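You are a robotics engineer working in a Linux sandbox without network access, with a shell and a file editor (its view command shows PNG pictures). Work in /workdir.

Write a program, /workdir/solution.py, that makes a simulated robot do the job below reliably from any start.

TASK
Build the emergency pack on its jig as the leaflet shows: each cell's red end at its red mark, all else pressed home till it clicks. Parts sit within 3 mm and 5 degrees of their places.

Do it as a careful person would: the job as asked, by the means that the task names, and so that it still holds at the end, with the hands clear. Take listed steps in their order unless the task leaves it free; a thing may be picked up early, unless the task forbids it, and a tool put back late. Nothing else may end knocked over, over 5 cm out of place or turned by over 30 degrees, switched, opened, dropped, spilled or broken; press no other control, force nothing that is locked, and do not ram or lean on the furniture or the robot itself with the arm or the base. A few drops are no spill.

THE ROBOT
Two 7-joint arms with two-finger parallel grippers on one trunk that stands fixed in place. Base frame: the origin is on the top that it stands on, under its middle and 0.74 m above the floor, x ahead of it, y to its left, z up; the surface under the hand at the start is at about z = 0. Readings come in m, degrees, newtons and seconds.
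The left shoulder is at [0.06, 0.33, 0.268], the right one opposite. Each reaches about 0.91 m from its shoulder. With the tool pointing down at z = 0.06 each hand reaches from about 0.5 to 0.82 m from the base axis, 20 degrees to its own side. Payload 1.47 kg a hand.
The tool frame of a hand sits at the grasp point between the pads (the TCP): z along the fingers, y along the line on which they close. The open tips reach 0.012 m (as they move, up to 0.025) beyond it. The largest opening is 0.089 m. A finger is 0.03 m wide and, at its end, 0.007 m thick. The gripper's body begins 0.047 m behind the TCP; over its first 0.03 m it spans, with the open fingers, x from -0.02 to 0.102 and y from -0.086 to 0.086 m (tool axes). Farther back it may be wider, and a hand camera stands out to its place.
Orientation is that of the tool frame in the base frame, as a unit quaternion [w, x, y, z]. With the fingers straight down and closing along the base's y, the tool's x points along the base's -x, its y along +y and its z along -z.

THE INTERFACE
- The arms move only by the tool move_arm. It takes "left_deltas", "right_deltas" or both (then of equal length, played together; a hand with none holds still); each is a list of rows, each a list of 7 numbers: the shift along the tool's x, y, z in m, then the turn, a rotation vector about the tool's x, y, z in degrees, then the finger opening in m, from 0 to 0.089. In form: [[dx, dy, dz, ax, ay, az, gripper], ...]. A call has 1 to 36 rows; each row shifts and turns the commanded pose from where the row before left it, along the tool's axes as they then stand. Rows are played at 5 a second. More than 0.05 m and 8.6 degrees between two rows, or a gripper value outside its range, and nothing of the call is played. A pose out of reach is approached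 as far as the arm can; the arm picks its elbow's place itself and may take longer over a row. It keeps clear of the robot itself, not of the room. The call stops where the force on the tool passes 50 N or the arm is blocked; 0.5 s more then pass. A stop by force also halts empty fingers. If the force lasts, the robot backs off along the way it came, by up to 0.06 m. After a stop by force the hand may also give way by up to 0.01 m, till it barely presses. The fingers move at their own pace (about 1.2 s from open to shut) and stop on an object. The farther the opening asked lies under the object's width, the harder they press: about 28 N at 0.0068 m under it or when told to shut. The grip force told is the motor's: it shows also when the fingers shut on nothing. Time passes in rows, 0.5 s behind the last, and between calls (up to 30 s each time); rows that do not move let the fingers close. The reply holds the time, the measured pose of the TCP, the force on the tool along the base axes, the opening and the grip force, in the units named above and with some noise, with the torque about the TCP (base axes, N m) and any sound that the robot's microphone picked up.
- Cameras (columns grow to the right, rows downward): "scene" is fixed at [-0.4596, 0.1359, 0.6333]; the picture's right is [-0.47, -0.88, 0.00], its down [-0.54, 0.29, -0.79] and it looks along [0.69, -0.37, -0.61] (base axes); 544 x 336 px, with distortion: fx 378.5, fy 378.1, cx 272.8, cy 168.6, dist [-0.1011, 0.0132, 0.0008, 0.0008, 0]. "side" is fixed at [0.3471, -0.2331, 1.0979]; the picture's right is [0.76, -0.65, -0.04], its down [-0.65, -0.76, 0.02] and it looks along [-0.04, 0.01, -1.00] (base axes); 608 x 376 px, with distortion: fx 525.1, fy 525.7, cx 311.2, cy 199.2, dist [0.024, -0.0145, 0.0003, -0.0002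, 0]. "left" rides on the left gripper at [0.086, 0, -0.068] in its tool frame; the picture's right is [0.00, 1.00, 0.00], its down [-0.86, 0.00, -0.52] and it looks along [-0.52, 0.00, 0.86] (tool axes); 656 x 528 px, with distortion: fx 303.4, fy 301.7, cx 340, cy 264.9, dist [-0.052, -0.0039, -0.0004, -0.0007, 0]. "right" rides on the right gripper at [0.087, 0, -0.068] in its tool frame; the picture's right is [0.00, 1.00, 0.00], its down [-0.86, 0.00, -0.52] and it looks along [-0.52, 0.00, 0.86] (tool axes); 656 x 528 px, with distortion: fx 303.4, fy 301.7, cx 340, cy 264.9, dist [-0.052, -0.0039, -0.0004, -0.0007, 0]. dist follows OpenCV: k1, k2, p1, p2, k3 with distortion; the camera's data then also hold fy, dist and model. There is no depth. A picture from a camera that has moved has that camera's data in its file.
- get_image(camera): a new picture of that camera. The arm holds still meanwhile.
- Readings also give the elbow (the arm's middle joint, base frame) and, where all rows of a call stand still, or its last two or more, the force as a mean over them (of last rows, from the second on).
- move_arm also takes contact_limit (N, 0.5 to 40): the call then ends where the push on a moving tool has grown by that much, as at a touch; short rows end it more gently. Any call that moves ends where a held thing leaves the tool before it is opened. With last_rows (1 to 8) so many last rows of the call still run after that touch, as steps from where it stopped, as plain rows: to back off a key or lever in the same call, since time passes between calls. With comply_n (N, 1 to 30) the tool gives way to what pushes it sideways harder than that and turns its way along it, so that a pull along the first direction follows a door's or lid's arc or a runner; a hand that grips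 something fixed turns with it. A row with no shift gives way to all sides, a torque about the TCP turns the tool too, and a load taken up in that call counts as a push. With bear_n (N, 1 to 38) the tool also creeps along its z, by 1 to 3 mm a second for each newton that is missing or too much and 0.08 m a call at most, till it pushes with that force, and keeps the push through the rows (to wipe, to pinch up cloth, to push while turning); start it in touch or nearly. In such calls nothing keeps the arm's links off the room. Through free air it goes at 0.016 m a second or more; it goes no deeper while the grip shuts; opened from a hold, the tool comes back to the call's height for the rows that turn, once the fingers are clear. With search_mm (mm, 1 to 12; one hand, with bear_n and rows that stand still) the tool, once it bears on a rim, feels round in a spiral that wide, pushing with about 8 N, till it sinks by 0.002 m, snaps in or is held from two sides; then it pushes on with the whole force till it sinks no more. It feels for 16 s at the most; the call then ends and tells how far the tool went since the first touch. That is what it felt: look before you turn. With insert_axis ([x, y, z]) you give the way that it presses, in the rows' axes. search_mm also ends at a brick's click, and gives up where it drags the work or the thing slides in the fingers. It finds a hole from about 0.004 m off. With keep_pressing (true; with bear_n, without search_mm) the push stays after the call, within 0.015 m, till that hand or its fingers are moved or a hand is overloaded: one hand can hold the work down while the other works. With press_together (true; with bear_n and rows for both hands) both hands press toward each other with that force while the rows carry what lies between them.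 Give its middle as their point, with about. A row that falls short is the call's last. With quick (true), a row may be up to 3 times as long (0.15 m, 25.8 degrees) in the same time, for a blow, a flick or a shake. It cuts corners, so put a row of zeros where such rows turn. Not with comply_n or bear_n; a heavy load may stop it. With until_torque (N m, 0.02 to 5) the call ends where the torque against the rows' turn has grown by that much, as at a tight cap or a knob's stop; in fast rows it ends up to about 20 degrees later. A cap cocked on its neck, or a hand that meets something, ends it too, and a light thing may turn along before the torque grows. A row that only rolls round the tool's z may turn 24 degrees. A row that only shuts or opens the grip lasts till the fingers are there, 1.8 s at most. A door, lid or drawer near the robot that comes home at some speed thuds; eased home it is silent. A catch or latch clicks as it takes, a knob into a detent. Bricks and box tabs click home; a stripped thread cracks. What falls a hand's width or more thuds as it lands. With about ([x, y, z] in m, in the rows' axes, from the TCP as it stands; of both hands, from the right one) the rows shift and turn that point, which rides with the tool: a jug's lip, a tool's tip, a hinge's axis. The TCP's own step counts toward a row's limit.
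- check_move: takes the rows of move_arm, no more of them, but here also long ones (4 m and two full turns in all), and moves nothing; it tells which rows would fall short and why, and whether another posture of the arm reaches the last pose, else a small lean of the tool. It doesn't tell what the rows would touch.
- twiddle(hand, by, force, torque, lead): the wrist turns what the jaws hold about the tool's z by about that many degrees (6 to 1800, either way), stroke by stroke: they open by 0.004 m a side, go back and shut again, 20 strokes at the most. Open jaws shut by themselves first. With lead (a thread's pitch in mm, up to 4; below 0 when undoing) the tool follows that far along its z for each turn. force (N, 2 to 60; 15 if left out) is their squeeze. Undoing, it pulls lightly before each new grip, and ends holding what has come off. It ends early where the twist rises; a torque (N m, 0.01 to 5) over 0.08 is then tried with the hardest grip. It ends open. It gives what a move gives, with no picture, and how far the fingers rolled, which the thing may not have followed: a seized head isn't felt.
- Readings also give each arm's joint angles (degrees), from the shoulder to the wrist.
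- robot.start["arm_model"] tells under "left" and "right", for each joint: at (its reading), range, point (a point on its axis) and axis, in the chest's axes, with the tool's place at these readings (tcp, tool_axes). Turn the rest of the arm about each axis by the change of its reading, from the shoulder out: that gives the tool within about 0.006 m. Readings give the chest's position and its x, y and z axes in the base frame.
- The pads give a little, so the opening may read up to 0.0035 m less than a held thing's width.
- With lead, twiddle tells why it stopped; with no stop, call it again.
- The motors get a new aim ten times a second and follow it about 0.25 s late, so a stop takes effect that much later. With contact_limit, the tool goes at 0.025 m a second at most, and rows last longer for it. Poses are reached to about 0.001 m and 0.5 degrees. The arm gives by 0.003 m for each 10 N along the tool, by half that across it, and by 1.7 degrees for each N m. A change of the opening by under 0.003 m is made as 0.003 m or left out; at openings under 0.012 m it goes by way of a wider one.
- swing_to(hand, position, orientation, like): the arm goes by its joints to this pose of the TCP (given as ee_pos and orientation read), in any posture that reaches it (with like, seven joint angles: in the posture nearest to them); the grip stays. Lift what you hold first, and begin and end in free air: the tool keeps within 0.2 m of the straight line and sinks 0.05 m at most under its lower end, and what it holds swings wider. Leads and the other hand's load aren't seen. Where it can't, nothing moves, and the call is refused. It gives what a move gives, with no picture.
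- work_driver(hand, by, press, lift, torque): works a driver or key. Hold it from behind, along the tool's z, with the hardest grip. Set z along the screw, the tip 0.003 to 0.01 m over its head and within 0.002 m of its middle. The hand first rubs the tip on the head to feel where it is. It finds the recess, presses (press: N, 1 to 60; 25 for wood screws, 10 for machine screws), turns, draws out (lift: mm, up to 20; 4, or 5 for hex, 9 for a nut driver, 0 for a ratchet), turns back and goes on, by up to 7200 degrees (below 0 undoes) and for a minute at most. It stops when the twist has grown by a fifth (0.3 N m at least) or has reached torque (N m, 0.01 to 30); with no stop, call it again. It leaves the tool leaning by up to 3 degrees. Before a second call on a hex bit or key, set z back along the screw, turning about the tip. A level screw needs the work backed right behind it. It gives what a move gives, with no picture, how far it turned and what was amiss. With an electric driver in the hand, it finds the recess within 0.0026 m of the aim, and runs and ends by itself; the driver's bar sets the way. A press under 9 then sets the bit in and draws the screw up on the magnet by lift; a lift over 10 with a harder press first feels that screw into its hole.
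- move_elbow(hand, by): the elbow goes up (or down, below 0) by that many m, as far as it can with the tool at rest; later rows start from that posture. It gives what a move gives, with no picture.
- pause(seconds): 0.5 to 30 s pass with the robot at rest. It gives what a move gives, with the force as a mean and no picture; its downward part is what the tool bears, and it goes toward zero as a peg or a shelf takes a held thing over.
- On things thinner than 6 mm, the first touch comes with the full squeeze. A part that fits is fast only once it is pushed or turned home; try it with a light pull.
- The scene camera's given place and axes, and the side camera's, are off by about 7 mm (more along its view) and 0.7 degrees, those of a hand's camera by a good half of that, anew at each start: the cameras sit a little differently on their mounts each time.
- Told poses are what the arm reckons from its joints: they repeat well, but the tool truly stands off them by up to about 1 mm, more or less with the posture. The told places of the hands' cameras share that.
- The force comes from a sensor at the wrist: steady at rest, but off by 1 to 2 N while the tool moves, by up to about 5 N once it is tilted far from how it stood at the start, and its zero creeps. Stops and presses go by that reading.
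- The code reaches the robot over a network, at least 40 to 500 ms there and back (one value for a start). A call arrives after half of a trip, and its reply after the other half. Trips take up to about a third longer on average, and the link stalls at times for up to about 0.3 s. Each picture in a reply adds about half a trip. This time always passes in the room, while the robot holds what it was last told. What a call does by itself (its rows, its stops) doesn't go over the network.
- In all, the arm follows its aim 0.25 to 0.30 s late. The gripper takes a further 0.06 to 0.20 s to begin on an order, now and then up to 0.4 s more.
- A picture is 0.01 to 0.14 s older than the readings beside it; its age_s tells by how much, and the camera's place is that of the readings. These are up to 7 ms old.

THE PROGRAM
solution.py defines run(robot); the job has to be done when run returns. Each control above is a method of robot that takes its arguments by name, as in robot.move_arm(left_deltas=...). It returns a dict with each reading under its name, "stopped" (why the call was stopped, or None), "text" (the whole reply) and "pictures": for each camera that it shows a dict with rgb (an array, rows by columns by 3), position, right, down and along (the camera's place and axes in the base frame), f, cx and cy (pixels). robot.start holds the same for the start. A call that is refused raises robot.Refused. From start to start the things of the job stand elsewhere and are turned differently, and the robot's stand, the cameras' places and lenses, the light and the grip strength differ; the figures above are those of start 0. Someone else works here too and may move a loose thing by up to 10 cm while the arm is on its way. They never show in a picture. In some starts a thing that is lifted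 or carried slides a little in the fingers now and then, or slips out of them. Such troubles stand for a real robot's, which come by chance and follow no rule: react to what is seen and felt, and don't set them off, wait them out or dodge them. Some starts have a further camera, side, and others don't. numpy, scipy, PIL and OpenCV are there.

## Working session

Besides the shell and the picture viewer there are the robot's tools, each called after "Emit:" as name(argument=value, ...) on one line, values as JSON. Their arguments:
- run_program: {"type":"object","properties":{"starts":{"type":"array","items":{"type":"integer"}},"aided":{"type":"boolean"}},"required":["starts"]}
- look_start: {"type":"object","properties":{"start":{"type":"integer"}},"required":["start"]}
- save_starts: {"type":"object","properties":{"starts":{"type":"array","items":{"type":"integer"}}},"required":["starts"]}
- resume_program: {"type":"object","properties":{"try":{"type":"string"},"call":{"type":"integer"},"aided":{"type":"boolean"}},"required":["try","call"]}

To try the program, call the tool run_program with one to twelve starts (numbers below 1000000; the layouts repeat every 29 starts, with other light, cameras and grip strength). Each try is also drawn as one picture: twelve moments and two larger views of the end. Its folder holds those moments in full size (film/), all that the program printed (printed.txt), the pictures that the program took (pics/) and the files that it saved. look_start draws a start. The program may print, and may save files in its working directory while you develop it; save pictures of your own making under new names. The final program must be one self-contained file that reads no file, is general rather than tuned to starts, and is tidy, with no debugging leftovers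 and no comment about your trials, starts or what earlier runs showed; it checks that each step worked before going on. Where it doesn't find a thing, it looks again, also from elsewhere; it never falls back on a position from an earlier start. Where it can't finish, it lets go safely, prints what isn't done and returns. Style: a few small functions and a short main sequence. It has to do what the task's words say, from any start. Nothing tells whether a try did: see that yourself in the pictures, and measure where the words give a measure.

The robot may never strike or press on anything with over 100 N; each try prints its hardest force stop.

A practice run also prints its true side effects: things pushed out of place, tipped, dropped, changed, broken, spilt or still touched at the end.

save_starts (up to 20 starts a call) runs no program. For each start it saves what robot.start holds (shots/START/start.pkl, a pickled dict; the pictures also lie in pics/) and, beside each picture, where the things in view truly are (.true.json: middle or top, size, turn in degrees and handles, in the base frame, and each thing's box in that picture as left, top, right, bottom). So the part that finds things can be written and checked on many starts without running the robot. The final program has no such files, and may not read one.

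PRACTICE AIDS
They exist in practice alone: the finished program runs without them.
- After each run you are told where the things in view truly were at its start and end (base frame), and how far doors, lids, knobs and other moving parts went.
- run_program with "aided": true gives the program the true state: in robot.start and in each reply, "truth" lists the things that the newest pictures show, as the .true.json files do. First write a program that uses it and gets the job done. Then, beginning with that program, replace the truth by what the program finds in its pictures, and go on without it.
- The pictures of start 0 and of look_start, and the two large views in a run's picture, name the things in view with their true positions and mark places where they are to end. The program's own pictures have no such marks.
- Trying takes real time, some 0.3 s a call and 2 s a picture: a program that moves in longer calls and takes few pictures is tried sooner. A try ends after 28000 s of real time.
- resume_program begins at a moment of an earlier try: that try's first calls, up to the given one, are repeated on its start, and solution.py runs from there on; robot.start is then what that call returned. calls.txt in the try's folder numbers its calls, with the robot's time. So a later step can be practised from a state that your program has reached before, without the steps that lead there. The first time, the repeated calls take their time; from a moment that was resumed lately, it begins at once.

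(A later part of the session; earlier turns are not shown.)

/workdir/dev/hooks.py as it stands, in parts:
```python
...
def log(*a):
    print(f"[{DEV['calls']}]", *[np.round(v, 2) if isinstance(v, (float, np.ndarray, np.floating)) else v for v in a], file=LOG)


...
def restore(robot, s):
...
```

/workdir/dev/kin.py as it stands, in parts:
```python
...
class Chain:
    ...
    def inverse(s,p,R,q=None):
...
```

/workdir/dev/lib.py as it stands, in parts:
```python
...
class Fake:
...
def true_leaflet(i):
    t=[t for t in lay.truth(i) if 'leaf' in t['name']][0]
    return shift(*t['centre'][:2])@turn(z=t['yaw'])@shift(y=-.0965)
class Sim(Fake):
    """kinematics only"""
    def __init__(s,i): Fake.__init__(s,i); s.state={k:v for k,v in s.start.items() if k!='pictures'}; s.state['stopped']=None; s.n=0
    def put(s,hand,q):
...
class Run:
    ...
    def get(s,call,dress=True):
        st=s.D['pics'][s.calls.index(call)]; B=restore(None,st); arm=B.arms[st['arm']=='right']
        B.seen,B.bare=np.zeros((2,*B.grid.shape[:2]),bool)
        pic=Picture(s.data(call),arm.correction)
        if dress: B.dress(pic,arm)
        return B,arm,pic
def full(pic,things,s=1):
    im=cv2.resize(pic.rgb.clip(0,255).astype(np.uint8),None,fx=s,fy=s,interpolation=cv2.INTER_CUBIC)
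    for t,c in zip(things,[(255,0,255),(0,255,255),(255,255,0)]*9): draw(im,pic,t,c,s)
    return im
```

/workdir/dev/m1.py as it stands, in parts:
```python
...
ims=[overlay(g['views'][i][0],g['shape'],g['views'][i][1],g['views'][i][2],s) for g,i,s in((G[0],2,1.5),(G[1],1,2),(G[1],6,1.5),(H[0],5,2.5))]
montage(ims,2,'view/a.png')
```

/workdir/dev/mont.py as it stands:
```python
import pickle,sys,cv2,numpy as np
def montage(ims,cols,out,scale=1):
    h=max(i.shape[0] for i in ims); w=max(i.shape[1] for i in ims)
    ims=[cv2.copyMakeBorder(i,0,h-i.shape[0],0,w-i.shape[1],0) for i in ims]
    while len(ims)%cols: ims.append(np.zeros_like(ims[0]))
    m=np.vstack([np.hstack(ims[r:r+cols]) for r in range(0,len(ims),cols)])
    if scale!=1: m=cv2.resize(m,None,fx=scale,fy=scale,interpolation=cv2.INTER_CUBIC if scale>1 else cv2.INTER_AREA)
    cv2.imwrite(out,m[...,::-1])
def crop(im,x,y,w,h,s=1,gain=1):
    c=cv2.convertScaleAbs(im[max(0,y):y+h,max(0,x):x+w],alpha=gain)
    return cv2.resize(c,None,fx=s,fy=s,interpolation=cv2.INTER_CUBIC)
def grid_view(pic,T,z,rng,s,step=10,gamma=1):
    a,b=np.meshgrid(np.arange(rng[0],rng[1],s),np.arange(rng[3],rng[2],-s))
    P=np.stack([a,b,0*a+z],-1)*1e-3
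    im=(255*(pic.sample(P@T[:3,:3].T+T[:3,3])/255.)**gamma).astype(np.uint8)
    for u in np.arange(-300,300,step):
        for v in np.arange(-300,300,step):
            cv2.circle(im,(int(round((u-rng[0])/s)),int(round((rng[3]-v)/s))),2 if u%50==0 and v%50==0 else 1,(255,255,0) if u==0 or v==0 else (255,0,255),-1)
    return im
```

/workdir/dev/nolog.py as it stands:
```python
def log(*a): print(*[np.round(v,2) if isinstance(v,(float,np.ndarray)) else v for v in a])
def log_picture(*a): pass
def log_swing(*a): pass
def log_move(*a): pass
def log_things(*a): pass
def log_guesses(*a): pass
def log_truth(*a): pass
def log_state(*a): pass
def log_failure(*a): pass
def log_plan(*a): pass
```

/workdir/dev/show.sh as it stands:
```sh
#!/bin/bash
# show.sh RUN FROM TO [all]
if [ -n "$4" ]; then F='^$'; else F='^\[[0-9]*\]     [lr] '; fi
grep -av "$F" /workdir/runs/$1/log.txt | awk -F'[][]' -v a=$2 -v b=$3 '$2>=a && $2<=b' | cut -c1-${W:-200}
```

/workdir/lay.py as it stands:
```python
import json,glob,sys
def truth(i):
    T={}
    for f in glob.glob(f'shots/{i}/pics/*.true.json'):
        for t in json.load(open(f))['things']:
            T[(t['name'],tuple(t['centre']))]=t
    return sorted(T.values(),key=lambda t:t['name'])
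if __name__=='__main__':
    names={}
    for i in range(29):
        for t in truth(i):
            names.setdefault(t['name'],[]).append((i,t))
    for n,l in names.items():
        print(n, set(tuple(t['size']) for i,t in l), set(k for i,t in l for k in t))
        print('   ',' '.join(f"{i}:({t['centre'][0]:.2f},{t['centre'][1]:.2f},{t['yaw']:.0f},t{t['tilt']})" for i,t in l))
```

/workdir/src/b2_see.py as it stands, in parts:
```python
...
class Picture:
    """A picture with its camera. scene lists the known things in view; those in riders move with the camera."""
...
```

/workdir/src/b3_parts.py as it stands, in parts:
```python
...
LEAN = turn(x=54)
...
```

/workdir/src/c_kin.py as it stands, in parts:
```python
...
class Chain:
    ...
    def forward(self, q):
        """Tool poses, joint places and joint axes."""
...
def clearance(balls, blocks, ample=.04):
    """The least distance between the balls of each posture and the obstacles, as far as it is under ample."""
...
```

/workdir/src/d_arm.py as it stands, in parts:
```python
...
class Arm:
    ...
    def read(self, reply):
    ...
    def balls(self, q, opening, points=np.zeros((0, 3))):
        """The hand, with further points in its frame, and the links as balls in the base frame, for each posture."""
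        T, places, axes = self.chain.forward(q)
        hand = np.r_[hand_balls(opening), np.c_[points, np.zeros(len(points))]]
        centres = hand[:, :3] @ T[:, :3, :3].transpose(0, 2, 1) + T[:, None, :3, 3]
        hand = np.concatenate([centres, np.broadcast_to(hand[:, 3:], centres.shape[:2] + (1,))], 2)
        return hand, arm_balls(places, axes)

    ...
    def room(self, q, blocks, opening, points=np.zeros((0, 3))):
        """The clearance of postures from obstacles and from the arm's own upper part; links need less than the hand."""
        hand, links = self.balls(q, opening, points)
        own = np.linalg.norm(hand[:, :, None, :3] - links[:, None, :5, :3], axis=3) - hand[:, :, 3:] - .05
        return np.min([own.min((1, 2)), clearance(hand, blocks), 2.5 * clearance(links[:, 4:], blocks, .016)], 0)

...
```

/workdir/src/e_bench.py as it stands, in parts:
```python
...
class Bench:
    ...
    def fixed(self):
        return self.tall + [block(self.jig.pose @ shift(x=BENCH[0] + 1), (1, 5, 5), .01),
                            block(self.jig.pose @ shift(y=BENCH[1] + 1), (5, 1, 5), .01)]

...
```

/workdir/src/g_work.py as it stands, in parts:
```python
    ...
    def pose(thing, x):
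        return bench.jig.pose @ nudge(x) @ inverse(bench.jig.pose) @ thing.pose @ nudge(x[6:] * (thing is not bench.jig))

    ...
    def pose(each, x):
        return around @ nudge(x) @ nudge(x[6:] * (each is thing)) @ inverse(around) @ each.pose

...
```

```bash
cd /workdir; W=220 dev/show.sh 024_start9 440 530 all
```

```text
[440]     r 8 [-0.01  0.    0.4 ] {'bear_n': 2} z 60.9 e [-4.   3.  -0.7] F [1.3 0.9 3.3] w 0.0 22.7 
[441]     r 2 [  0.11   0.15 -26.  ]  z 86.4 e [-0.6  0.1  0.5] F [-0.2  0.1  0.4] w 0.0 22.9 
[442]     r 1 [0. 0. 0.]  z 86.3 e [-0.4  0.1  0.6] F [-0.3  0.   0.7] w 54.8 0.2 
[443] sits [-0.28 -0.14 -0.55 -0.06  0.03 -0.15] [ 0.31  0.46 -0.38 -0.27 -0.01  0.59] 0.75 [0.18]
[443] truth yellow cell [ 0.3  1.  -0.2] yaw -4.0 -4.02 tilt 10
[443] STATE 9 cell t 727.0 cpu 60.74
[444]     r 1 [  0.06   0.08 -13.41] {'contact_limit': 15} z 99.9 e [-0.3  0.4  0.4] F [-0.2 -0.3  0.7] w 54.8 0.1 
[445]     r 1 [0. 0. 0.]  z 99.8 e [-0.3  0.4  0.5] F [-0.1  0.   0.6] w 88.8 0.0 
[447] things cell(723,-118,0.94) cell(675,-115,0.84)
[447] plan cell seat right 0.01 at [ 723.01 -118.29   14.95] pitch -30.0 
[448]     r 1 [0. 0. 0.]  z 28.4 e [ 0.5 -0.3 -0.1] F [-0.9 -0.1  0. ] w 54.8 0.1 
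[451] over cell [0.41 1.  ] 0.78 [0.71]
[452]     r 1 [ 6.33  0.14 10.2 ]  z 57.8 e [-0.4  0.1 -0.5] F [-1.  -0.1  0.2] w 54.8 0.1 
[452] truth yellow cell [0.37 1.32 0.05] yaw -4.0 -4.96 tilt 11
[453]     r 6 [12.   -0.   20.78] {'contact_limit': 6} z 33.0 e [-0.1  0.1  0.3] F [-1.   0.1  0. ] w 54.8 0.1 
[454]     r 1 [0. 0. 0.]  z 33.2 e [-0.1  0.1  0.1] F [-0.7  0.1  0.4] w 43.2 26.9 
[455]     r 3 [-18.     0.   -31.18]  z 69.2 e [ 0.  -0.2  0. ] F [-0.9 -0.1 -0.5] w 43.2 27.0 
[458] hold [ 2.55 -0.75  0.    0.    0.    0.17] 0.69
[458] hold [-0.73 -0.15  2.84 -0.09  2.72  0.07] 0.82
[458] parent [ 0.85 -0.14 -0.47 -0.02  0.01 -0.18 -1.3   0.24  0.01  0.    0.   -0.17] 0.8
[459]     r 1 [-2.99  1.04  0.47]  z 80.7 e [ 0.4 -0.4 -0. ] F [0.1 0.2 0. ] w 43.2 27.0 
[460] hold [-0.65  0.    0.    0.    0.   -0.03] 0.65
[460] hold [-2.55  0.48  2.39 -0.03 -0.27 -0.03] 0.82
[460] parent [ 0.77 -0.07 -0.62 -0.04 -0.03 -0.2  -1.55  0.64 -0.02  0.    0.   -0.42] 0.73
[461]     r 1 [ 0.29 -0.19  0.13]  z 80.5 e [ 0.2 -0.2  0. ] F [0.3 0.1 0. ] w 43.2 27.6 
[462]     r 5 [-0.03 -0.06 18.95] {'contact_limit': 5} z 61.3 e [-0.2  0.1  0.3] F [-0.1  0.3  0.2] w 43.2 27.4 
[462] aim [ -0.22   0.14 -15.71] [-0.17 -0.09 -0.19]
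[463]     r 18 [-0.03 -0.05 18.  ] {'contact_limit': 3} z 52.6 e [ 1.5  0.4 -9. ] F [2.8 0.6 1.1] w 43.2 27.1 stopped in row 12 (right hand): touch
[463] touch [ 1.49  0.38 -7.01]
[464]     r 8 [-0.  -0.   0.4] {'bear_n': 10} z 48.3 e [ 0.5 -0.7  3.9] F [-1.5 -2.   9.4] w 43.2 27.6 
[464] press 10 [ 2.04 -0.28 -2.71] [ 0.17  0.01 -0.19]
[465]     r 8 [-0.   0.   0.4] {'bear_n': 18} z 48.2 e [-0.2  0.  -0.3] F [-0.7 -0.1 17.8] w 43.2 27.3 
[465] home [ 1.84 -0.26 -2.61] [ 0.42  0.46 -0.19]
[466]     r 8 [-0.   0.   0.4] {'bear_n': 2} z 48.4 e [ 0.3  0.7 -0.6] F [ 0.3 -0.2  3.2] w 43.2 27.3 
[467] hold [-0.58  0.07  0.    0.    0.    0.19] 0.67
[467] hold [-1.37  0.25  0.78  0.01 -0.06  0.1 ] 0.7
[467] engaged [ 1.17 -0.57  3.01]
[468]     r 1 [  0.03  -0.03 -15.  ]  z 62.6 e [-0.4  0.2  0.8] F [-1.3  0.1 -1.5] w 43.2 26.8 
[470] hold [-2.67  0.24  0.    0.    0.    0.05] 0.41
[470] hold [-2.27  0.17 -0.46 -0.   -0.69  0.05] 0.41
[470] parent [ 1.13 -0.19 -0.58 -0.02  0.04 -0.13 -0.09  0.19  0.    0.    0.   -0.24] 0.44
[471]     r 1 [3.73 0.19 0.62]  z 78.6 e [-4.5 -1.8  1.9] F [-7.1  0.8 -2.2] w 43.2 27.2 
[472] hold [-0.03  0.05  0.    0.    0.    0.  ] 0.41
[472] hold [-0.5   0.15  0.68 -0.   -0.68  0.03] 0.42
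[472] parent [ 1.08 -0.08 -0.61 -0.03 -0.01 -0.15 -0.17  0.36 -0.01  0.    0.   -0.23] 0.43
[473]     r 1 [-0.13 -0.33 -0.01]  z 78.4 e [-4.3 -1.4  2.1] F [-7.3  0.8 -2.5] w 43.2 26.8 
[474]     r 5 [-0.02 -0.05 18.95] {'contact_limit': 5} z 62.0 e [-1.8 -0.5 -0.4] F [-4.4  0.4 -1.6] w 43.2 26.8 
[474] aim [ -1.77  -0.46 -16.42] [ 0.15 -0.42 -0.4 ]
[475]     r 18 [-0.02 -0.05 18.  ] {'contact_limit': 3} z 56.4 e [ -0.9   0.1 -12.8] F [-3.7 -0.6  0.3] w 43.2 27.2 stopped in row 8 (right hand): touch
[475] touch [ -0.94   0.06 -10.82]
[476]     r 8 [ 0.  -0.   0.4] {'bear_n': 10} z 48.3 e [ 0.1 -0.   7.7] F [-0.3  1.3  6.8] w 43.2 27.3 
[476] press 10 [-0.95  0.04 -2.72] [ 0.4   0.38 -0.17]
[477]     r 8 [-0.   0.   0.4] {'bear_n': 18} z 48.2 e [-0.2  0.  -0.3] F [-1.2  0.  17.6] w 43.2 26.7 
[477] home [-1.15  0.06 -2.62] [ 0.42  0.95 -0.17]
[478]     r 8 [-0.01  0.    0.4 ] {'bear_n': 2} z 48.6 e [-1.8  1.5 -0.8] F [2.3 2.3 1.9] w 42.8 27.2 
[479] hold [ 2.34 -0.24  0.    0.    0.    0.01] 0.64
[479] hold [ 1.99 -0.18  0.35 -0.   -0.16 -0.02] 0.64
[479] engaged [-0.41 -0.98  2.93]
[480]     r 1 [  0.21  -0.07 -15.  ]  z 60.1 e [-1.3  1.2  3.5] F [ 2.2  0.1 -1. ] w 42.8 27.2 
[482] hold [ 0.17 -0.03  0.    0.    0.    0.07] 0.34
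[482] hold [-2.35  0.15 -0.8  -0.02 -1.66  0.09] 0.37
[482] parent [ 0.88 -0.23 -0.61 -0.02  0.03 -0.16  0.04  0.2  -0.    0.    0.   -0.14] 0.42
[483]     r 1 [0.76 0.41 0.65]  z 80.0 e [-2.6 -1.4  0.5] F [-4.   1.  -1.5] w 42.8 27.2 
[484]     r 5 [-0.01 -0.05 18.95] {'contact_limit': 5} z 62.4 e [ 0.4  0.1 -0.9] F [-2.6  0.7 -1.4] w 42.8 27.2 
[484] aim [  0.37   0.15 -16.85] [ 0.25 -0.27 -0.24]
[485]     r 18 [-0.01 -0.05 18.  ] {'contact_limit': 3} z 48.8 e [ 0.7  0.  -5.3] F [ 0.1  0.  -1.1] w 42.8 26.8 stopped in row 16 (right hand): touch
[485] touch [ 0.65 -0.   -3.25]
[486]     r 8 [ 0.  -0.   0.4] {'bear_n': 10} z 48.3 e [ 0.3 -0.1  0.1] F [-1.5 -1.   8.3] w 42.8 27.4 
[486] press 10 [ 0.94 -0.13 -2.75] [ 0.15  0.19 -0.13]
[487]     r 8 [-0.   0.   0.4] {'bear_n': 2} z 48.3 e [-1.   0.8 -0.4] F [-0.1 -0.1  1. ] w 42.8 27.3 
[488]     r 4 [0. 0. 0.] {'bear_n': 12, 'search_mm': 4} z 48.3 e [ 0.7 -3.5 -0. ] F [-2.4 -1.2  8. ] w 42.8 27.1 the right tool went since the first touch: [0.0008, 0.0032, -0.0002]
[488] search [ 0.56 -2.81 -2.76] [ 0.09 -1.53 -0.59]
[489]     r 1 [-0.2   0.98  0.01]  z 48.6 e [-0.4 -1.  -0.3] F [-2.3  0.2  7.3] w 42.8 27.7 
[490]     r 8 [ 0.  -0.   0.4] {'bear_n': 18} z 48.0 e [ 0.2 -1.2 -0.1] F [-1.2  0.2 15.4] w 42.8 27.1 
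[490] home [ 0.54 -3.01 -2.46] [ 0.38  0.18 -0.13]
[491]     r 8 [-0.   0.   0.4] {'bear_n': 2} z 48.4 e [-0.8  2.4 -0.8] F [ 1.6  1.  -1.3] w 42.8 27.2 
[492] hold [ 0.09 -0.01  0.    0.    0.    0.17] 0.48
[492] hold [-1.    0.21  1.17  0.01 -0.69  0.1 ] 0.53
[492] engaged [-0.25  1.05  3.18]
[493]     r 2 [ -0.06   0.09 -15.  ]  z 63.2 e [-0.6 -0.5  0.2] F [-0.3  0.  -1.1] w 42.8 27.2 
[493] FAILURE 2 the cell did not go into its seat
[494]     r 3 [ -0.14   0.23 -36.8 ] {'contact_limit': 15} z 96.7 e [-6.3 -1.5  3.5] F [-7.2  1.4 -3.4] w 42.8 27.0 
[497]     r 9 [16.47  0.11 28.6 ] {'contact_limit': 6} z 36.2 e [ 0.1 -0.   0.6] F [-0.6  0.1 -0.9] w 42.8 27.3 
[498]     r 8 [2.49 0.02 4.33] {'contact_limit': 4} z 34.8 e [-2.1  0.3 -2.3] F [-0.7  0.   0.4] w 42.8 27.4 stopped in row 8 (right hand): touch
[499]     r 1 [0. 0. 0.]  z 34.7 e [0.  0.  0.1] F [-0.8  0.   0.1] w 50.8 0.1 
[500]     r 3 [-17.97  -0.06 -31.2 ]  z 70.5 e [ 0.9 -0.4 -0.2] F [-0.7  0.  -0.3] w 50.8 0.0 
[501]     r 1 [0. 0. 0.]  z 70.4 e [ 1.  -0.1 -0.1] F [-1.   0.   0.1] w 88.8 0.1 
[503] things cell(675,-114,0.86) cell(726,-118,0.77)
[503] plan cell seat right 0.36 at [ 725.52 -118.01   14.95] pitch -30.0 
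[504]     r 1 [0. 0. 0.]  z 64.9 e [ 0.2 -0.2 -0.3] F [-0.7  0.   0.8] w 54.8 0.0 
[507] over cell [0.3  0.09] 0.92 [0.92]
[508]     r 1 [ 5.79 -0.14 10.51]  z 57.2 e [-0.1  0.6  0.1] F [-0.7 -0.2  0. ] w 54.8 0.0 
[508] truth yellow cell [0.25 1.18 0.05] yaw -4.0 -4.37 tilt 11
[509]     r 6 [12.    0.   20.78] {'contact_limit': 6} z 33.2 e [-0.2  0.2  0.1] F [-0.7  0.3 -0.3] w 54.8 0.0 
[510]     r 1 [0. 0. 0.]  z 32.7 e [0.4 0.2 0.4] F [-0.7  0.1  0. ] w 42.8 27.6 
[511]     r 3 [-18.    -0.   -31.18]  z 68.4 e [ 1.  -0.2  0.3] F [-0.9 -0.2 -0.4] w 42.8 27.6 
[514] hold [ 0.49 -0.29  0.    0.    0.   -0.04] 0.77
[514] hold [ 0.02 -0.23  0.19  0.01  2.76 -0.05] 0.78
[514] parent [ 1.05 -0.01 -0.67 -0.03  0.01 -0.18 -1.91  1.2  -0.01  0.    0.    0.26] 0.54
[515]     r 1 [-1.33 -1.02  0.69]  z 79.6 e [-0.1 -0.   0.6] F [-0.3  0.  -0.2] w 42.8 27.4 
[516]     r 5 [ 0.06  0.03 18.95] {'contact_limit': 5} z 61.1 e [0.3 0.1 0.1] F [-0.2  0.4 -0.2] w 42.8 27.5 
[516] aim [  0.29   0.11 -15.86] [ 0.12 -0.18 -0.08]
[517]     r 18 [ 0.05  0.03 18.  ] {'contact_limit': 3} z 55.4 e [  0.8  -0.3 -12.2] F [0.2 0.3 0.8] w 42.8 27.5 stopped in row 9 (right hand): touch
[517] touch [  0.78  -0.31 -10.17]
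[518]     r 8 [0.  0.  0.4] {'bear_n': 10} z 53.4 e [ 0.2 -0.5  1.6] F [-1.1 -0.8  9. ] w 42.8 27.7 
[518] press 10 [ 0.95 -0.82 -8.16] [ 0.37  0.27 -0.08]
[519]     r 8 [-0.   0.   0.4] {'bear_n': 18} z 53.3 e [ 0.   0.1 -0.3] F [-0.2  0.5 15.6] w 42.8 26.9 
[519] home [ 0.96 -0.72 -8.06] [ 0.84  0.71 -0.08]
[520]     r 8 [-0.    0.01  0.4 ] {'bear_n': 2} z 47.0 e [-0.6  3.1  5.8] F [ 2.6 -0.5 -0.9] w 42.8 27.2 
[521] hold [-0.01 -0.01  0.    0.    0.    0.1 ] 0.76
[521] hold [-0.84  0.15  0.73 -0.02  0.12  0.09] 0.75
[521] engaged [ 0.14 -2.34  1.9 ]
[522]     r 1 [0. 0. 0.]  z 46.6 e [-0.9 -0.8  0.4] F [0.1 0.6 0.4] w 48.0 0.1 
[523]     r 3 [ -0.    -0.07 -36.  ]  z 82.9 e [-1.  -0.7  0.1] F [0.  0.8 0.1] w 48.0 0.0 
[524] sits [-0.59  0.05 -1.16 -0.04  0.02 -0.14] [-0.24 -0.68  2.23  0.26 -0.   -0.29] 0.62 [0.11]
[524] truth yellow cell [-1.86 -0.55  0.8 ] yaw 176.0 175.98 tilt 19
[524] STATE 10 cell t 866.6 cpu 64.04
[525]     r 2 [ -0.    -0.03 -16.78] {'contact_limit': 15} z 99.6 e [-0.9 -0.6  0.2] F [-0.1  0.   0.5] w 48.0 0.0 
[526]     r 1 [0. 0. 0.]  z 99.3 e [-0.9 -0.6  0.5] F [-0.3  0.3  0.2] w 88.4 0.0 
[528] things cell(675,-115,0.87)
[528] plan cell seat right 0.0 at [ 674.9  -115.2    14.95] pitch -0.0 
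[529]     r 1 [0. 0. 0.]  z 50.4 e [-0.2  0.1  0.1] F [-0.2  0.4  0.6] w 54.4 0.1 
```

```bash
cd /workdir; W=200 dev/show.sh 024_start14 52 66 all; dev/show.sh 024_start14 67 160 | grep -a "plan\|over\|FAIL\|truth"; dev/show.sh 024_start14 405 440; dev/show.sh 024_start14 690 712; grep -a "passed its limit" runs/024_start6/log.txt | cut -c1-300; dev/show.sh 024_start6 285 305
```

```text
[52] things 
[52] STATE 0 case t 105.8 cpu 9.65
[54] things case(196,217,0.79)
[54] plan case seat right 1.84 at [195.53 216.55   8.  ] pitch -0.0 
[57]     r 1 [0. 0. 0.]  z 413.7 e [-0.3 -0.   0. ] F [-0.2 -0.1  0. ] w 63.9 0.1 
[60] over case [0.99 0.15] 0.84 [0.6]
[61]     r 1 [ 0.95 -0.08 12.  ]  z 51.2 e [-0.3  0.   0.2] F [-0.2 -0.2 -0.2] w 63.9 0.1 
[61] truth white pack case [ 0.47 -0.53  0.  ] yaw 73.0 73.42 tilt 0
[62]     r 7 [ 0.  0. 24.] {'contact_limit': 6} z 27.8 e [ 0.2  0.  -0.4] F [-0.3  0.  -0.1] w 63.9 0.1 
[63]     r 1 [0. 0. 0.]  z 27.7 e [-0.   0.1 -0.3] F [-0.3 -0.2  0.1] w 58.0 27.5 
[64]     r 1 [0. 0. 0.]  z 27.7 e [-0.   0.1 -0.3] F [-0.3 -0.1 -0.2] w 64.4 0.1 
[64] FAILURE 1 the fingers did not close on the case
[65]     r 5 [ -0.   -0.  -72.3] {'contact_limit': 15} z 100.2 e [ 0.2  0.2 -0.5] F [-0.2 -0.2 -0.3] w 64.4 0.1 
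[66]     r 1 [0. 0. 0.]  z 99.9 e [ 0.2  0.2 -0.2] F [-0.3 -0.3 -0.2] w 88.7 0.0 
[68] plan case seat right 1.41 at [195.57 217.27   8.  ] pitch -0.0 
[71] over case [0.29 0.12] 0.86 [0.58]
[72] truth white pack case [-0.56 -0.56  0.  ] yaw 73.0 73.37 tilt 0
[75] FAILURE 2 the fingers did not close on the case
[80] plan case seat right 1.46 at [195.65 217.16   8.  ] pitch -0.0 
[83] over case [0.74 0.05] 0.84 [0.6]
[84] truth white pack case [-0.19 -0.74  0.  ] yaw 73.0 73.29 tilt 0
[87] FAILURE 3 the fingers did not close on the case
[93] plan case seat right 1.33 at [195.71 216.95   8.  ] pitch -0.0 
[96] over case [1.08 0.19] 0.83 [0.58]
[97] truth white pack case [-0.07 -0.82  0.  ] yaw 73.0 73.25 tilt 0
[100] FAILURE 4 the fingers did not close on the case
[104] plan case seat right 2.3 at [194.41 217.09   8.  ] pitch -0.0 
[107] over case [1.01 0.1 ] 0.81 [0.6]
[108] truth white pack case [ 0.09 -0.97  0.  ] yaw 73.0 73.15 tilt 0
[111] FAILURE 5 the fingers did not close on the case
[115] plan case seat right 2.31 at [195.28 218.34   8.  ] pitch 12.0 
[118] over case [0.66 0.04] 0.91 [0.7]
[119] truth white pack case [ 0.13 -0.82  0.  ] yaw 73.0 73.09 tilt 0
[135] truth white pack case [-0.   -0.55 -0.  ] yaw -89.0 -88.6 tilt 0
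[140] plan board seat left 0.0 at [373.35 469.33   9.4 ] pitch -0.0 
[144] over board [0.13 0.22] 0.76 [0.69]
[145] truth charger board [-0.48  0.67  0.6 ] yaw -169.0 -169.2 tilt 0
[410] things cord(257,175,0.97)
[410] guess cord:1.43/0/39 cord:1.38/0/151 cord:1.37/0/-29 cord:1.32/1/0
[413] guess cord:1.41/0/37 cord:1.39/0/151 cord:1.28/0/-29 cord:1.15/1/0
[415] guess cord:1.39/0/37 cord:1.39/0/151 cord:1.33/0/-29 cord:1.12/1/0
[415] plan cord grip tip right 0.67 at [258.04 175.61   6.  ] pitch -15.0 [247.62 134.22   1.01]
[419] over cord grip [ 7.11 21.41] 0.38 [0.88]
[419] FAILURE 6 the cord grip is no longer where it was seen
[423] things cord(255,172,0.99)
[423] guess cord:1.75/1/0 cord:1.47/0/150 cord:1.47/0/-30 cord:1.43/0/152
[423] plan cord grip seat right 0.49 at [254.91 173.65   8.5 ] pitch -0.0 
[427] over cord grip [0.76 0.4 ] 0.62 [0.86]
[428] truth cord grip [-0.62 -0.94  0.5 ] yaw -119.0 -118.92 tilt 0
[434] hold [-0.27 -0.53  0.    0.    0.   -0.04] 0.82
[434] hold [-0.17 -0.53  0.03  0.04 -0.59 -0.04] 0.83
[434] parent [-0.29 -0.3   0.07  0.07  0.02  0.04 -0.08  0.02 -0.    0.    0.   -0.02] 0.83
[436] aim [-0.26  0.1  -9.11] [ 0.23 -0.04 -0.  ]
[437] touch [-0.26  0.1  -5.81]
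[438] press 10 [ 0.38 -1.38 -0.21] [-0.   -0.16  0.11]
[439] home [ 0.37 -1.18 -0.11] [-0.46 -0.51  0.11]
[694] sits [-0.5   0.52 -0.92  0.05 -0.01 -0.01] [-0.35 -0.02  0.43 -0.02 -0.15 -0.  ] 0.87 [0.09]
[694] truth long pack lid [-0.78  0.44  0.3 ] yaw -89.0 -88.6 tilt 0
[694] STATE 12 cover t 1304.0 cpu 82.25
[697] things cove(322,-237,0.77)
[697] plan cover seat left 0.0 at [ 321.97 -237.28   14.98] pitch -0.0 
[700] over cover [5.93 3.49] 0.1 [0.34]
[700] FAILURE 7 the cover is no longer where it was seen
[704] things cove(311,-251,0.70)
[704] plan cover seat left 0.95 at [ 310.98 -251.49   14.98] pitch -0.0 
[708] over cover [0.83 0.18] 0.51 [0.93]
[709] truth grey terminal cover [0.52 1.15 0.02] yaw -86.0 -85.84 tilt 0
[405]     r 8 [-0.01  0.    0.4 ] {'bear_n': 30} z 48.5 e [-0.3  0.9  2.1] F [-0.2  0.1  0.5] w 12.7 27.6 heard: snap | stopped in row 2 (right hand): the force on the tool passed its limit at 50 N (the readings are from after the stop); the commanded pose is now the measured one
[287] things rela(141,435,0.60)
[287] guess rela:1.35/1/0 rela:1.29/0/-167 rela:1.20/0/-75 rela:1.20/0/-77
[289] guess rela:1.29/1/0 rela:1.26/0/-167 rela:1.14/0/-76 rela:1.14/0/-77
[291] guess rela:1.26/1/0 rela:1.25/0/-167 rela:1.13/0/-77 rela:1.11/0/-77
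[291] plan relay move left 1.26 at [138.7  429.4    8.38] pitch -40.0 [216.56 137.43   0.  ]
[294] over relay [0. 0.] 0.0 [0.09]
[294] FAILURE 2 the relay is no longer where it was seen
[298] things rela(76,497,0.85)
[300] things rela(74,500,0.78)
[300] guess rela:1.35/0/-173 rela:1.32/0/-175 rela:1.05/-1/8 rela:1.04/-1/98
[302] guess rela:1.30/1/0 rela:1.07/0/-172 rela:1.05/0/-173 rela:1.05/0/-83
[302] plan relay seat left 3.2 at [ 73.99 496.38   8.38] pitch -12.0 
```

```bash
cd /workdir; grep -a "oran" runs/024_start12/log.txt | head -12 | cut -c1-200; dev/show.sh 024_start12 255 300; grep -a "sits\|\] truth" runs/024_start0/log.txt | grep -a -A1 sits | grep -av "^--" | paste - - | sed 's/sits \[[^]]*\]//' | cut -c1-170
```

```text
[256] STATE 5 orange terminal t 443.0 cpu 22.64
[308] things oran(138,374,0.65)
[367] FAILURE 1 no orange terminal was found
[384] things oran(137,378,0.82)
[390] things oran(136,383,0.81)
[419] things oran(140,379,0.65)
[457] things oran(140,374,0.63) cord(-85,304,0.50)
[463] things oran(137,372,0.74) cord(189,488,0.50)
[470] FAILURE 2 no orange terminal was found
[501] things cord(200,606,0.54) oran(137,379,0.52)
[511] things oran(138,374,0.79) cord(167,477,0.54)
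[546] things cord(-80,168,0.56) oran(139,376,0.53)
[256] sits [-0.11  1.11 -0.7  -0.14 -0.08  0.2 ] [-0.07 -0.06  0.21 -0.16 -1.24 -0.28] 0.81 [0.12]
[256] truth green lamp terminal [-0.59  0.57  0.37] yaw -92.0 88.27 tilt 0
[256] STATE 5 orange terminal t 443.0 cpu 22.64
[260] things cell(161,-128,0.90)
[262] things lid(484,-126,0.84)
[265] things 
[268] things 
[271] things cove(-1,-174,1.01) cell(157,-178,0.79)
[274] things cord(110,583,0.53)
[278] things cord(145,-195,0.63)
[284] things 
[289] things 
[291] things cell(161,-81,0.96)
[295] things 
[297] things cord(-82,171,0.52)
[81]  [-0.22 -0.69 -2.61 -1.24 -0.15  0.17] 0.81 [0.46]	[81] truth white pack case [-0.51 -0.62 -0.  ] yaw -41.0 -41.02 tilt 0
[106]  [-0.82 -0.11  0.32 -0.04  0.09  0.01] 0.87 [0.19]	[106] truth charger board [-1.82 -1.18  0.6 ] yaw -41.0 -41.02 tilt 0
[158]  [-0.03  0.06  0.03 -0.28 -0.22 -0.32] 0.95 [0.38]	[158] truth red fuse [-0.52 -0.65  0.37] yaw -42.0 -41.02 tilt 0
[187]  [-0.09  0.14  0.67  0.21  0.6  -0.18] 0.95 [0.13]	[187] truth blue relay [0.06 0.62 1.02] yaw -41.0 -41.02 tilt 0
[265]  [-0.04 -0.04  0.66  0.96 -1.13 -0.15] 0.67 [0.1]	[265] truth green lamp terminal [-1.78 -1.29  0.37] yaw -41.0 138.98 tilt 0
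[273]  [ 0.03 -0.12  0.62  0.19 -1.23 -0.15] 0.77 [0.09]	[273] truth green lamp terminal [-1.78 -0.29  0.37] yaw -41.0 138.98 tilt 0
[353]  [-0.25  0.23  1.5   1.61  0.02  0.54] 0.81 [0.12]	[353] truth orange mains terminal [-1.48 -0.19  0.37] yaw 139.0 -41.02 tilt 0
[475]  [-0.07  0.13 -0.97  0.39  0.01 -0.08] 0.74 [0.04]	[475] truth cord grip [-0.05  0.4   0.5 ] yaw -41.0 138.98 tilt 0
[483]  [-0.13  0.14 -0.5   0.13 -0.25  0.13] 0.72 [0.04]	[483] truth cord grip [-0.05  0.4   0.5 ] yaw -41.0 138.98 tilt 0
[539]  [ 0.01 -0.03 -0.47  0.    0.17  0.06] 0.65 [0.02]	[539] truth cord grip [-0.47  0.67  0.5 ] yaw -41.0 -41.02 tilt 0
[562]  [-0.22  0.06  0.75 -0.03 -0.06 -0.29] 0.74 [0.18]	[562] truth yellow cell [-0.37  0.84  0.8 ] yaw -41.0 -41.02 tilt 20
[570]  [-0.44  0.04  2.53  0.49 -0.63 -0.13] 0.71 [0.14]	[570] truth yellow cell [-0.37  0.84 -0.2 ] yaw -41.0 -41.02 tilt 27
[578]  [-0.23 -0.12  0.5   0.53 -0.66  0.1 ] 0.78 [0.16]	[578] truth yellow cell [-0.37  0.84 -0.2 ] yaw -41.0 -41.02 tilt 30
[603]  [ 0.33 -0.12 -0.17 -0.29  0.46 -0.21] 0.87 [0.15]	[603] truth yellow cell [-1.18  0.36 -0.2 ] yaw 139.0 138.98 tilt 10
[629]  [-0.28  0.32  1.22  0.4  -0.6   0.28] 0.78 [0.13]	[629] truth yellow cell [-1.06  1.79  0.8 ] yaw -40.0 -41.02 tilt 10
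[654]  [-0.22 -0.33  0.22  0.29 -0.29  0.05] 0.85 [0.11]	[654] truth long pack lid [-0.66 -0.62  0.3 ] yaw -41.0 -41.02 tilt 0
[662]  [-0.17 -0.39  0.25  0.26 -0.22  0.03] 0.89 [0.1]	[662] truth long pack lid [-0.66 -0.62  0.3 ] yaw -41.0 -41.02 tilt 0
[688]  [-0.37 -0.41  0.25 -0.14 -1.56 -0.08] 0.77 [0.37]	[688] truth grey terminal cover [-0.57 -0.93  0.33] yaw -40.0 -41.02 tilt 0
[715]  [-0.21 -0.23  0.76  0.24  0.03  0.  ] 0.94 [0.13]	[715] truth green charge lens [-1.25 -0.59  0.9 ] yaw -145.0 -41.02 tilt 0
[723]  [-0.02  0.02 -0.2   0.12  0.21  0.  ] 0.98 [0.09]	[723] truth green charge lens [-1.25 -0.59 -0.1 ] yaw -145.0 -41.02 tilt 0
[749]  [-0.03  0.03 -0.65  0.16  0.18 -0.  ] 0.97 [0.09]	[749] truth red test button [-0.84 -0.56 -0.1 ] yaw 44.0 -41.02 tilt 0
```

```bash
cd /workdir; ./r <<'E'
from lib import *
import re
np.set_printoptions(suppress=True,linewidth=200,precision=3)
for st in (0,12,14,9,2,6):
    L=[l for l in open(f'runs/024_start{st}/log.txt') if '] hold' in l or '] plan' in l]; name=''; prev=None
    for l in L:
        if 'plan' in l: name=l.split()[2]; prev=None; continue
        g=re.findall(r'\[([^\]]*)\]',l); x=np.fromstring(g[1],sep=' '); s=float(l.split()[-1])
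        if prev is None: prev=(x,s); continue
        if s>prev[1]+.13 or abs(prev[0]).max()>1.6 or prev[1]<.5: print(st,g[0],name,prev[0][[0,1,5]],prev[1],x,s)
        prev=None
R=Run(24,9); B=restore(None,R.D['states'][57]); a=B.arms[0]
print(open('runs/024_start9/calls.txt').read().split('\n')[54:63])
s=R.D['pics'][R.calls.index(62)]; print(np.degrees(s['arms'][0]['trail']).round(), np.degrees(s['arms'][0]['q']).round(), np.degrees(a.q).round())
for q in s['arms'][0]['trail'][-3:]:
    hand,links=a.balls(q,.089); balls=np.concatenate([hand,links],1)[0]
    D=np.array([clearance(balls[:,None],[b],.2) for b in B.fixed[8:]]); print(a.chain.forward(q)[0][0,:3,3],D.min(1),D.argmin(1)-hand.shape[1],a.room(q,[],.089))
print(inverse(true_leaflet(9))@B.leaflet.pose@inverse(LEAN))
E
```

```text
0 78 case [ 1.37 -0.03 -0.03] 0.62 [-0.47 -0.06  0.33 -0.11  1.3  -0.21] 0.78
0 148 fuse [-0.5  -0.49 -0.02] 0.48 [ 0.21 -0.51 -0.9  -0.01  0.73 -0.01] 0.5
0 593 cell [0.55 1.74 0.23] 0.83 [-0.08  1.6   0.82 -0.09 -0.32  0.38] 0.81
0 675 cover [-1.09  0.63  0.54] 0.66 [-2.04  0.6   0.91 -0.02  0.67 -0.03] 0.86
12 236 green [ 0.23 -0.24 -0.02] 0.71 [ 0.27 -0.21 -0.08 -0.    4.33  0.  ] 0.88
14 132 case [0.03 0.13 0.35] 0.63 [-0.6   0.02  1.12 -0.04  2.04  0.1 ] 0.79
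14 226 relay [ 0.11 -0.04 -0.01] 0.29 [ 0.91 -0.07 -1.85  0.01  3.72 -0.03] 0.42
14 300 green [ 0.13 -0.43 -0.02] 0.57 [-0.59 -0.46  0.57  0.    4.59 -0.05] 0.74
14 603 cell [ 0.1  -0.01  0.11] 0.46 [-0.21 -0.06  0.31 -0.05 -0.21  0.1 ] 0.45
14 675 lid [-0.54  0.08  0.04] 0.73 [-0.88  0.1   0.65  0.02 -0.22 -0.01] 0.93
14 738 lens [-0.53 -0.12  0.  ] 0.28 [-1.44 -0.57  0.99  0.01 -0.09  0.01] 0.42
14 772 button [-0.87  0.15 -0.  ] 0.43 [-36.04  -0.23  43.46   0.02  19.26  -0.03] 0.0
9 78 case [ 0.32 -0.13  0.45] 0.48 [ 0.08 -0.2   0.05  0.08 -2.19  0.25] 0.81
9 237 green [0.35 0.   0.01] 0.5 [-0.49  0.13  0.76 -0.01  4.45  0.03] 0.67
9 458 cell [ 2.55 -0.75  0.17] 0.69 [-0.73 -0.15  2.84 -0.09  2.72  0.07] 0.82
9 460 cell [-0.65  0.   -0.03] 0.65 [-2.55  0.48  2.39 -0.03 -0.27 -0.03] 0.82
9 470 cell [-2.67  0.24  0.05] 0.41 [-2.27  0.17 -0.46 -0.   -0.69  0.05] 0.41
9 472 cell [-0.03  0.05  0.  ] 0.41 [-0.5   0.15  0.68 -0.   -0.68  0.03] 0.42
9 479 cell [ 2.34 -0.24  0.01] 0.64 [ 1.99 -0.18  0.35 -0.   -0.16 -0.02] 0.64
9 482 cell [ 0.17 -0.03  0.07] 0.34 [-2.35  0.15 -0.8  -0.02 -1.66  0.09] 0.37
9 492 cell [ 0.09 -0.01  0.17] 0.48 [-1.    0.21  1.17  0.01 -0.69  0.1 ] 0.53
9 537 cell [ 2.57  0.64 -0.23] 0.56 [-0.38  0.31  3.04  0.06  0.99 -0.16] 0.81
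9 581 lid [ 0.31  0.28 -0.08] 0.51 [ 0.08  0.31  0.88 -0.01 -0.28 -0.2 ] 0.85
9 633 cover [-0.3   0.5   0.28] 0.56 [-1.75  0.49  1.45  0.09  1.05 -0.37] 0.84
9 661 lens [-0.05  0.27  0.  ] 0.48 [-3.85 -0.28 -2.35  0.01 -0.31 -0.  ] 0.47
9 707 button [ 0.47  0.24 -0.01] 0.83 [-1.7  -0.05  2.05  0.    1.82 -0.  ] 0.97
6 76 case [-0.14 -0.45  0.1 ] 0.65 [-0.7  -0.4   1.05  0.06 -0.29  0.15] 0.8
6 83 case [-0.24  0.04  0.08] 0.66 [-0.67  0.05  0.43  0.08 -0.9   0.15] 0.82
6 197 fuse [ 1.65 -0.91 -0.19] 0.76 [-0.07 -0.86  2.17  0.02 -0.82 -0.17] 0.88
6 398 green [ 0.17 -0.67 -0.06] 0.46 [-1.95 -0.73  2.44 -0.02  3.96 -0.04] 0.64
6 726 cover [ 0.58 -0.67  0.13] 0.63 [-0.66 -0.82  1.54 -0.15  1.29  0.41] 0.79
6 788 button [ 0.78 -0.67  0.  ] 0.64 [-2.74 -0.2   3.22  0.    1.67  0.  ] 0.91
6 800 button [ 1.73 -0.3   0.02] 0.37 [ 0.87 -0.2   2.16  0.01  0.65  0.01] 0.44
['55 107.2 s swing_to', '56 108.4 s swing_to', '57 108.5 s get_image', '58 131.9 s swing_to', '59 134.3 s swing_to', '60 135.5 s swing_to', '61 138.6 s swing_to', '62 138.7 s get_image', '63 140.6 s move_arm']
[[  13.   36.   -0.   75.  -13.   53.   40.]
 [  62.   49.    0.   55.   -1.   56.    2.]
 [  70.   40.   -1.   64.    8.   83.   48.]
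 [  32.   -8.   -6.   75.   -1.  113.    1.]
 [  31.    5.   -6.   57.    1.  118.   -0.]
 [  10.  -18.    0.  138.   -7.   99.   -8.]
 [   2.  -14.   -0.  124.   -0.   71.   -8.]
 [  -3.  -57.   -0.  160.    3.   85.  -90.]
 [  -7.  -65.    0.  164.    5.   82. -107.]
 [  -3.  -57.   -0.  160.    3.   85.  -90.]
 [   1.  -14.    0.  124.    0.   71.   -8.]
 [   4.  -18.    4.  127.   -6.   84.   -7.]] [  45.   16.    3.  122.  -34.   23. -123.] [  -7.  -65.    0.  164.    5.   82. -107.]
[0.237 0.329 0.217] [0.03  0.034 0.2   0.012] [ -57  -57 -114   13] [0.04]
[0.46  0.319 0.275] [0.023 0.075 0.2   0.008] [ -25  -29 -114    7] [0.04]
[0.384 0.311 0.265] [0.035 0.066 0.2   0.013] [ -25  -25 -114    6] [0.04]
[[ 1.     0.002  0.     0.004]
 [-0.002  1.     0.     0.001]
 [ 0.     0.     1.     0.   ]
 [ 0.     0.     0.     1.   ]]
```

```bash
cd /workdir; grep -a "^\[60\]" runs/024_start9/log.txt; ./r <<'E'
from lib import *
np.set_printoptions(suppress=True,linewidth=200,precision=3)
R=Run(24,9); B=restore(None,R.D['states'][57]); a=B.arms[0]
s=R.D['pics'][R.calls.index(62)]; tr=s['arms'][0]['trail']
for q in np.linspace(tr[-2],tr[-1]-np.radians([ -6.5 ,  0. ,   3.6, -10.6  , 1.1 ,-14.8 ,  1.7]),8):
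    hand,links=a.balls(q,.089); balls=hand[0]
    D=np.array([clearance(balls[:,None],[b],.2) for b in B.fixed[4:]]); print(np.degrees(q).round(),a.chain.forward(q)[0][0,:3,3],D.min(1),a.room(q,[],.089))
print(R.calls[:30])
B,arm,pic=R.get(57); im=full(pic,[B.leaflet])
S=Fake(9).start['pictures']
ims=[im]+[full(Picture(S[c]),[B.leaflet]) for c in S if c!='right']
montage(ims,2,'view/a.png')
E
```

```text
[60] SWING left [ -6.5   0.    3.6 -10.6   1.1 -14.8   1.7] stopped (left hand): the force on the tool passed its limit at 59 N (the readings are from after the stop); the commanded pose is now the measured one
[  1. -14.   0. 124.   0.  71.  -8.] [0.46  0.319 0.275] [0.2   0.2   0.2   0.2   0.023 0.075 0.2   0.026] [0.04]
[  2. -15.   0. 126.  -1.  75.  -8.] [0.432 0.315 0.26 ] [0.2   0.2   0.2   0.2   0.021 0.058 0.2   0.032] [0.04]
[  4. -15.   0. 128.  -2.  79.  -8.] [0.403 0.313 0.247] [0.2   0.2   0.2   0.2   0.019 0.044 0.2   0.038] [0.04]
[  5. -16.   0. 130.  -3.  83.  -8.] [0.374 0.312 0.237] [0.2   0.2   0.2   0.2   0.017 0.033 0.2   0.043] [0.04]
[  6. -16.   0. 132.  -4.  87.  -8.] [0.345 0.313 0.229] [0.198 0.2   0.2   0.2   0.016 0.026 0.2   0.046] [0.04]
[  8. -17.   0. 134.  -5.  91.  -8.] [0.317 0.315 0.224] [0.168 0.2   0.2   0.2   0.015 0.021 0.2   0.048] [0.04]
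[  9. -17.   0. 136.  -6.  95.  -8.] [0.288 0.319 0.221] [0.138 0.2   0.2   0.2   0.014 0.019 0.2   0.05 ] [0.04]
[ 10. -18.   0. 138.  -7.  99.  -8.] [0.261 0.323 0.221] [0.109 0.2   0.2   0.2   0.014 0.019 0.2   0.05 ] [0.04]
[5, 7, 9, 11, 13, 17, 19, 21, 23, 25, 27, 32, 34, 36, 39, 42, 48, 53, 57, 62, 65, 71, 78, 81, 86, 90, 100, 102, 106, 113]
```

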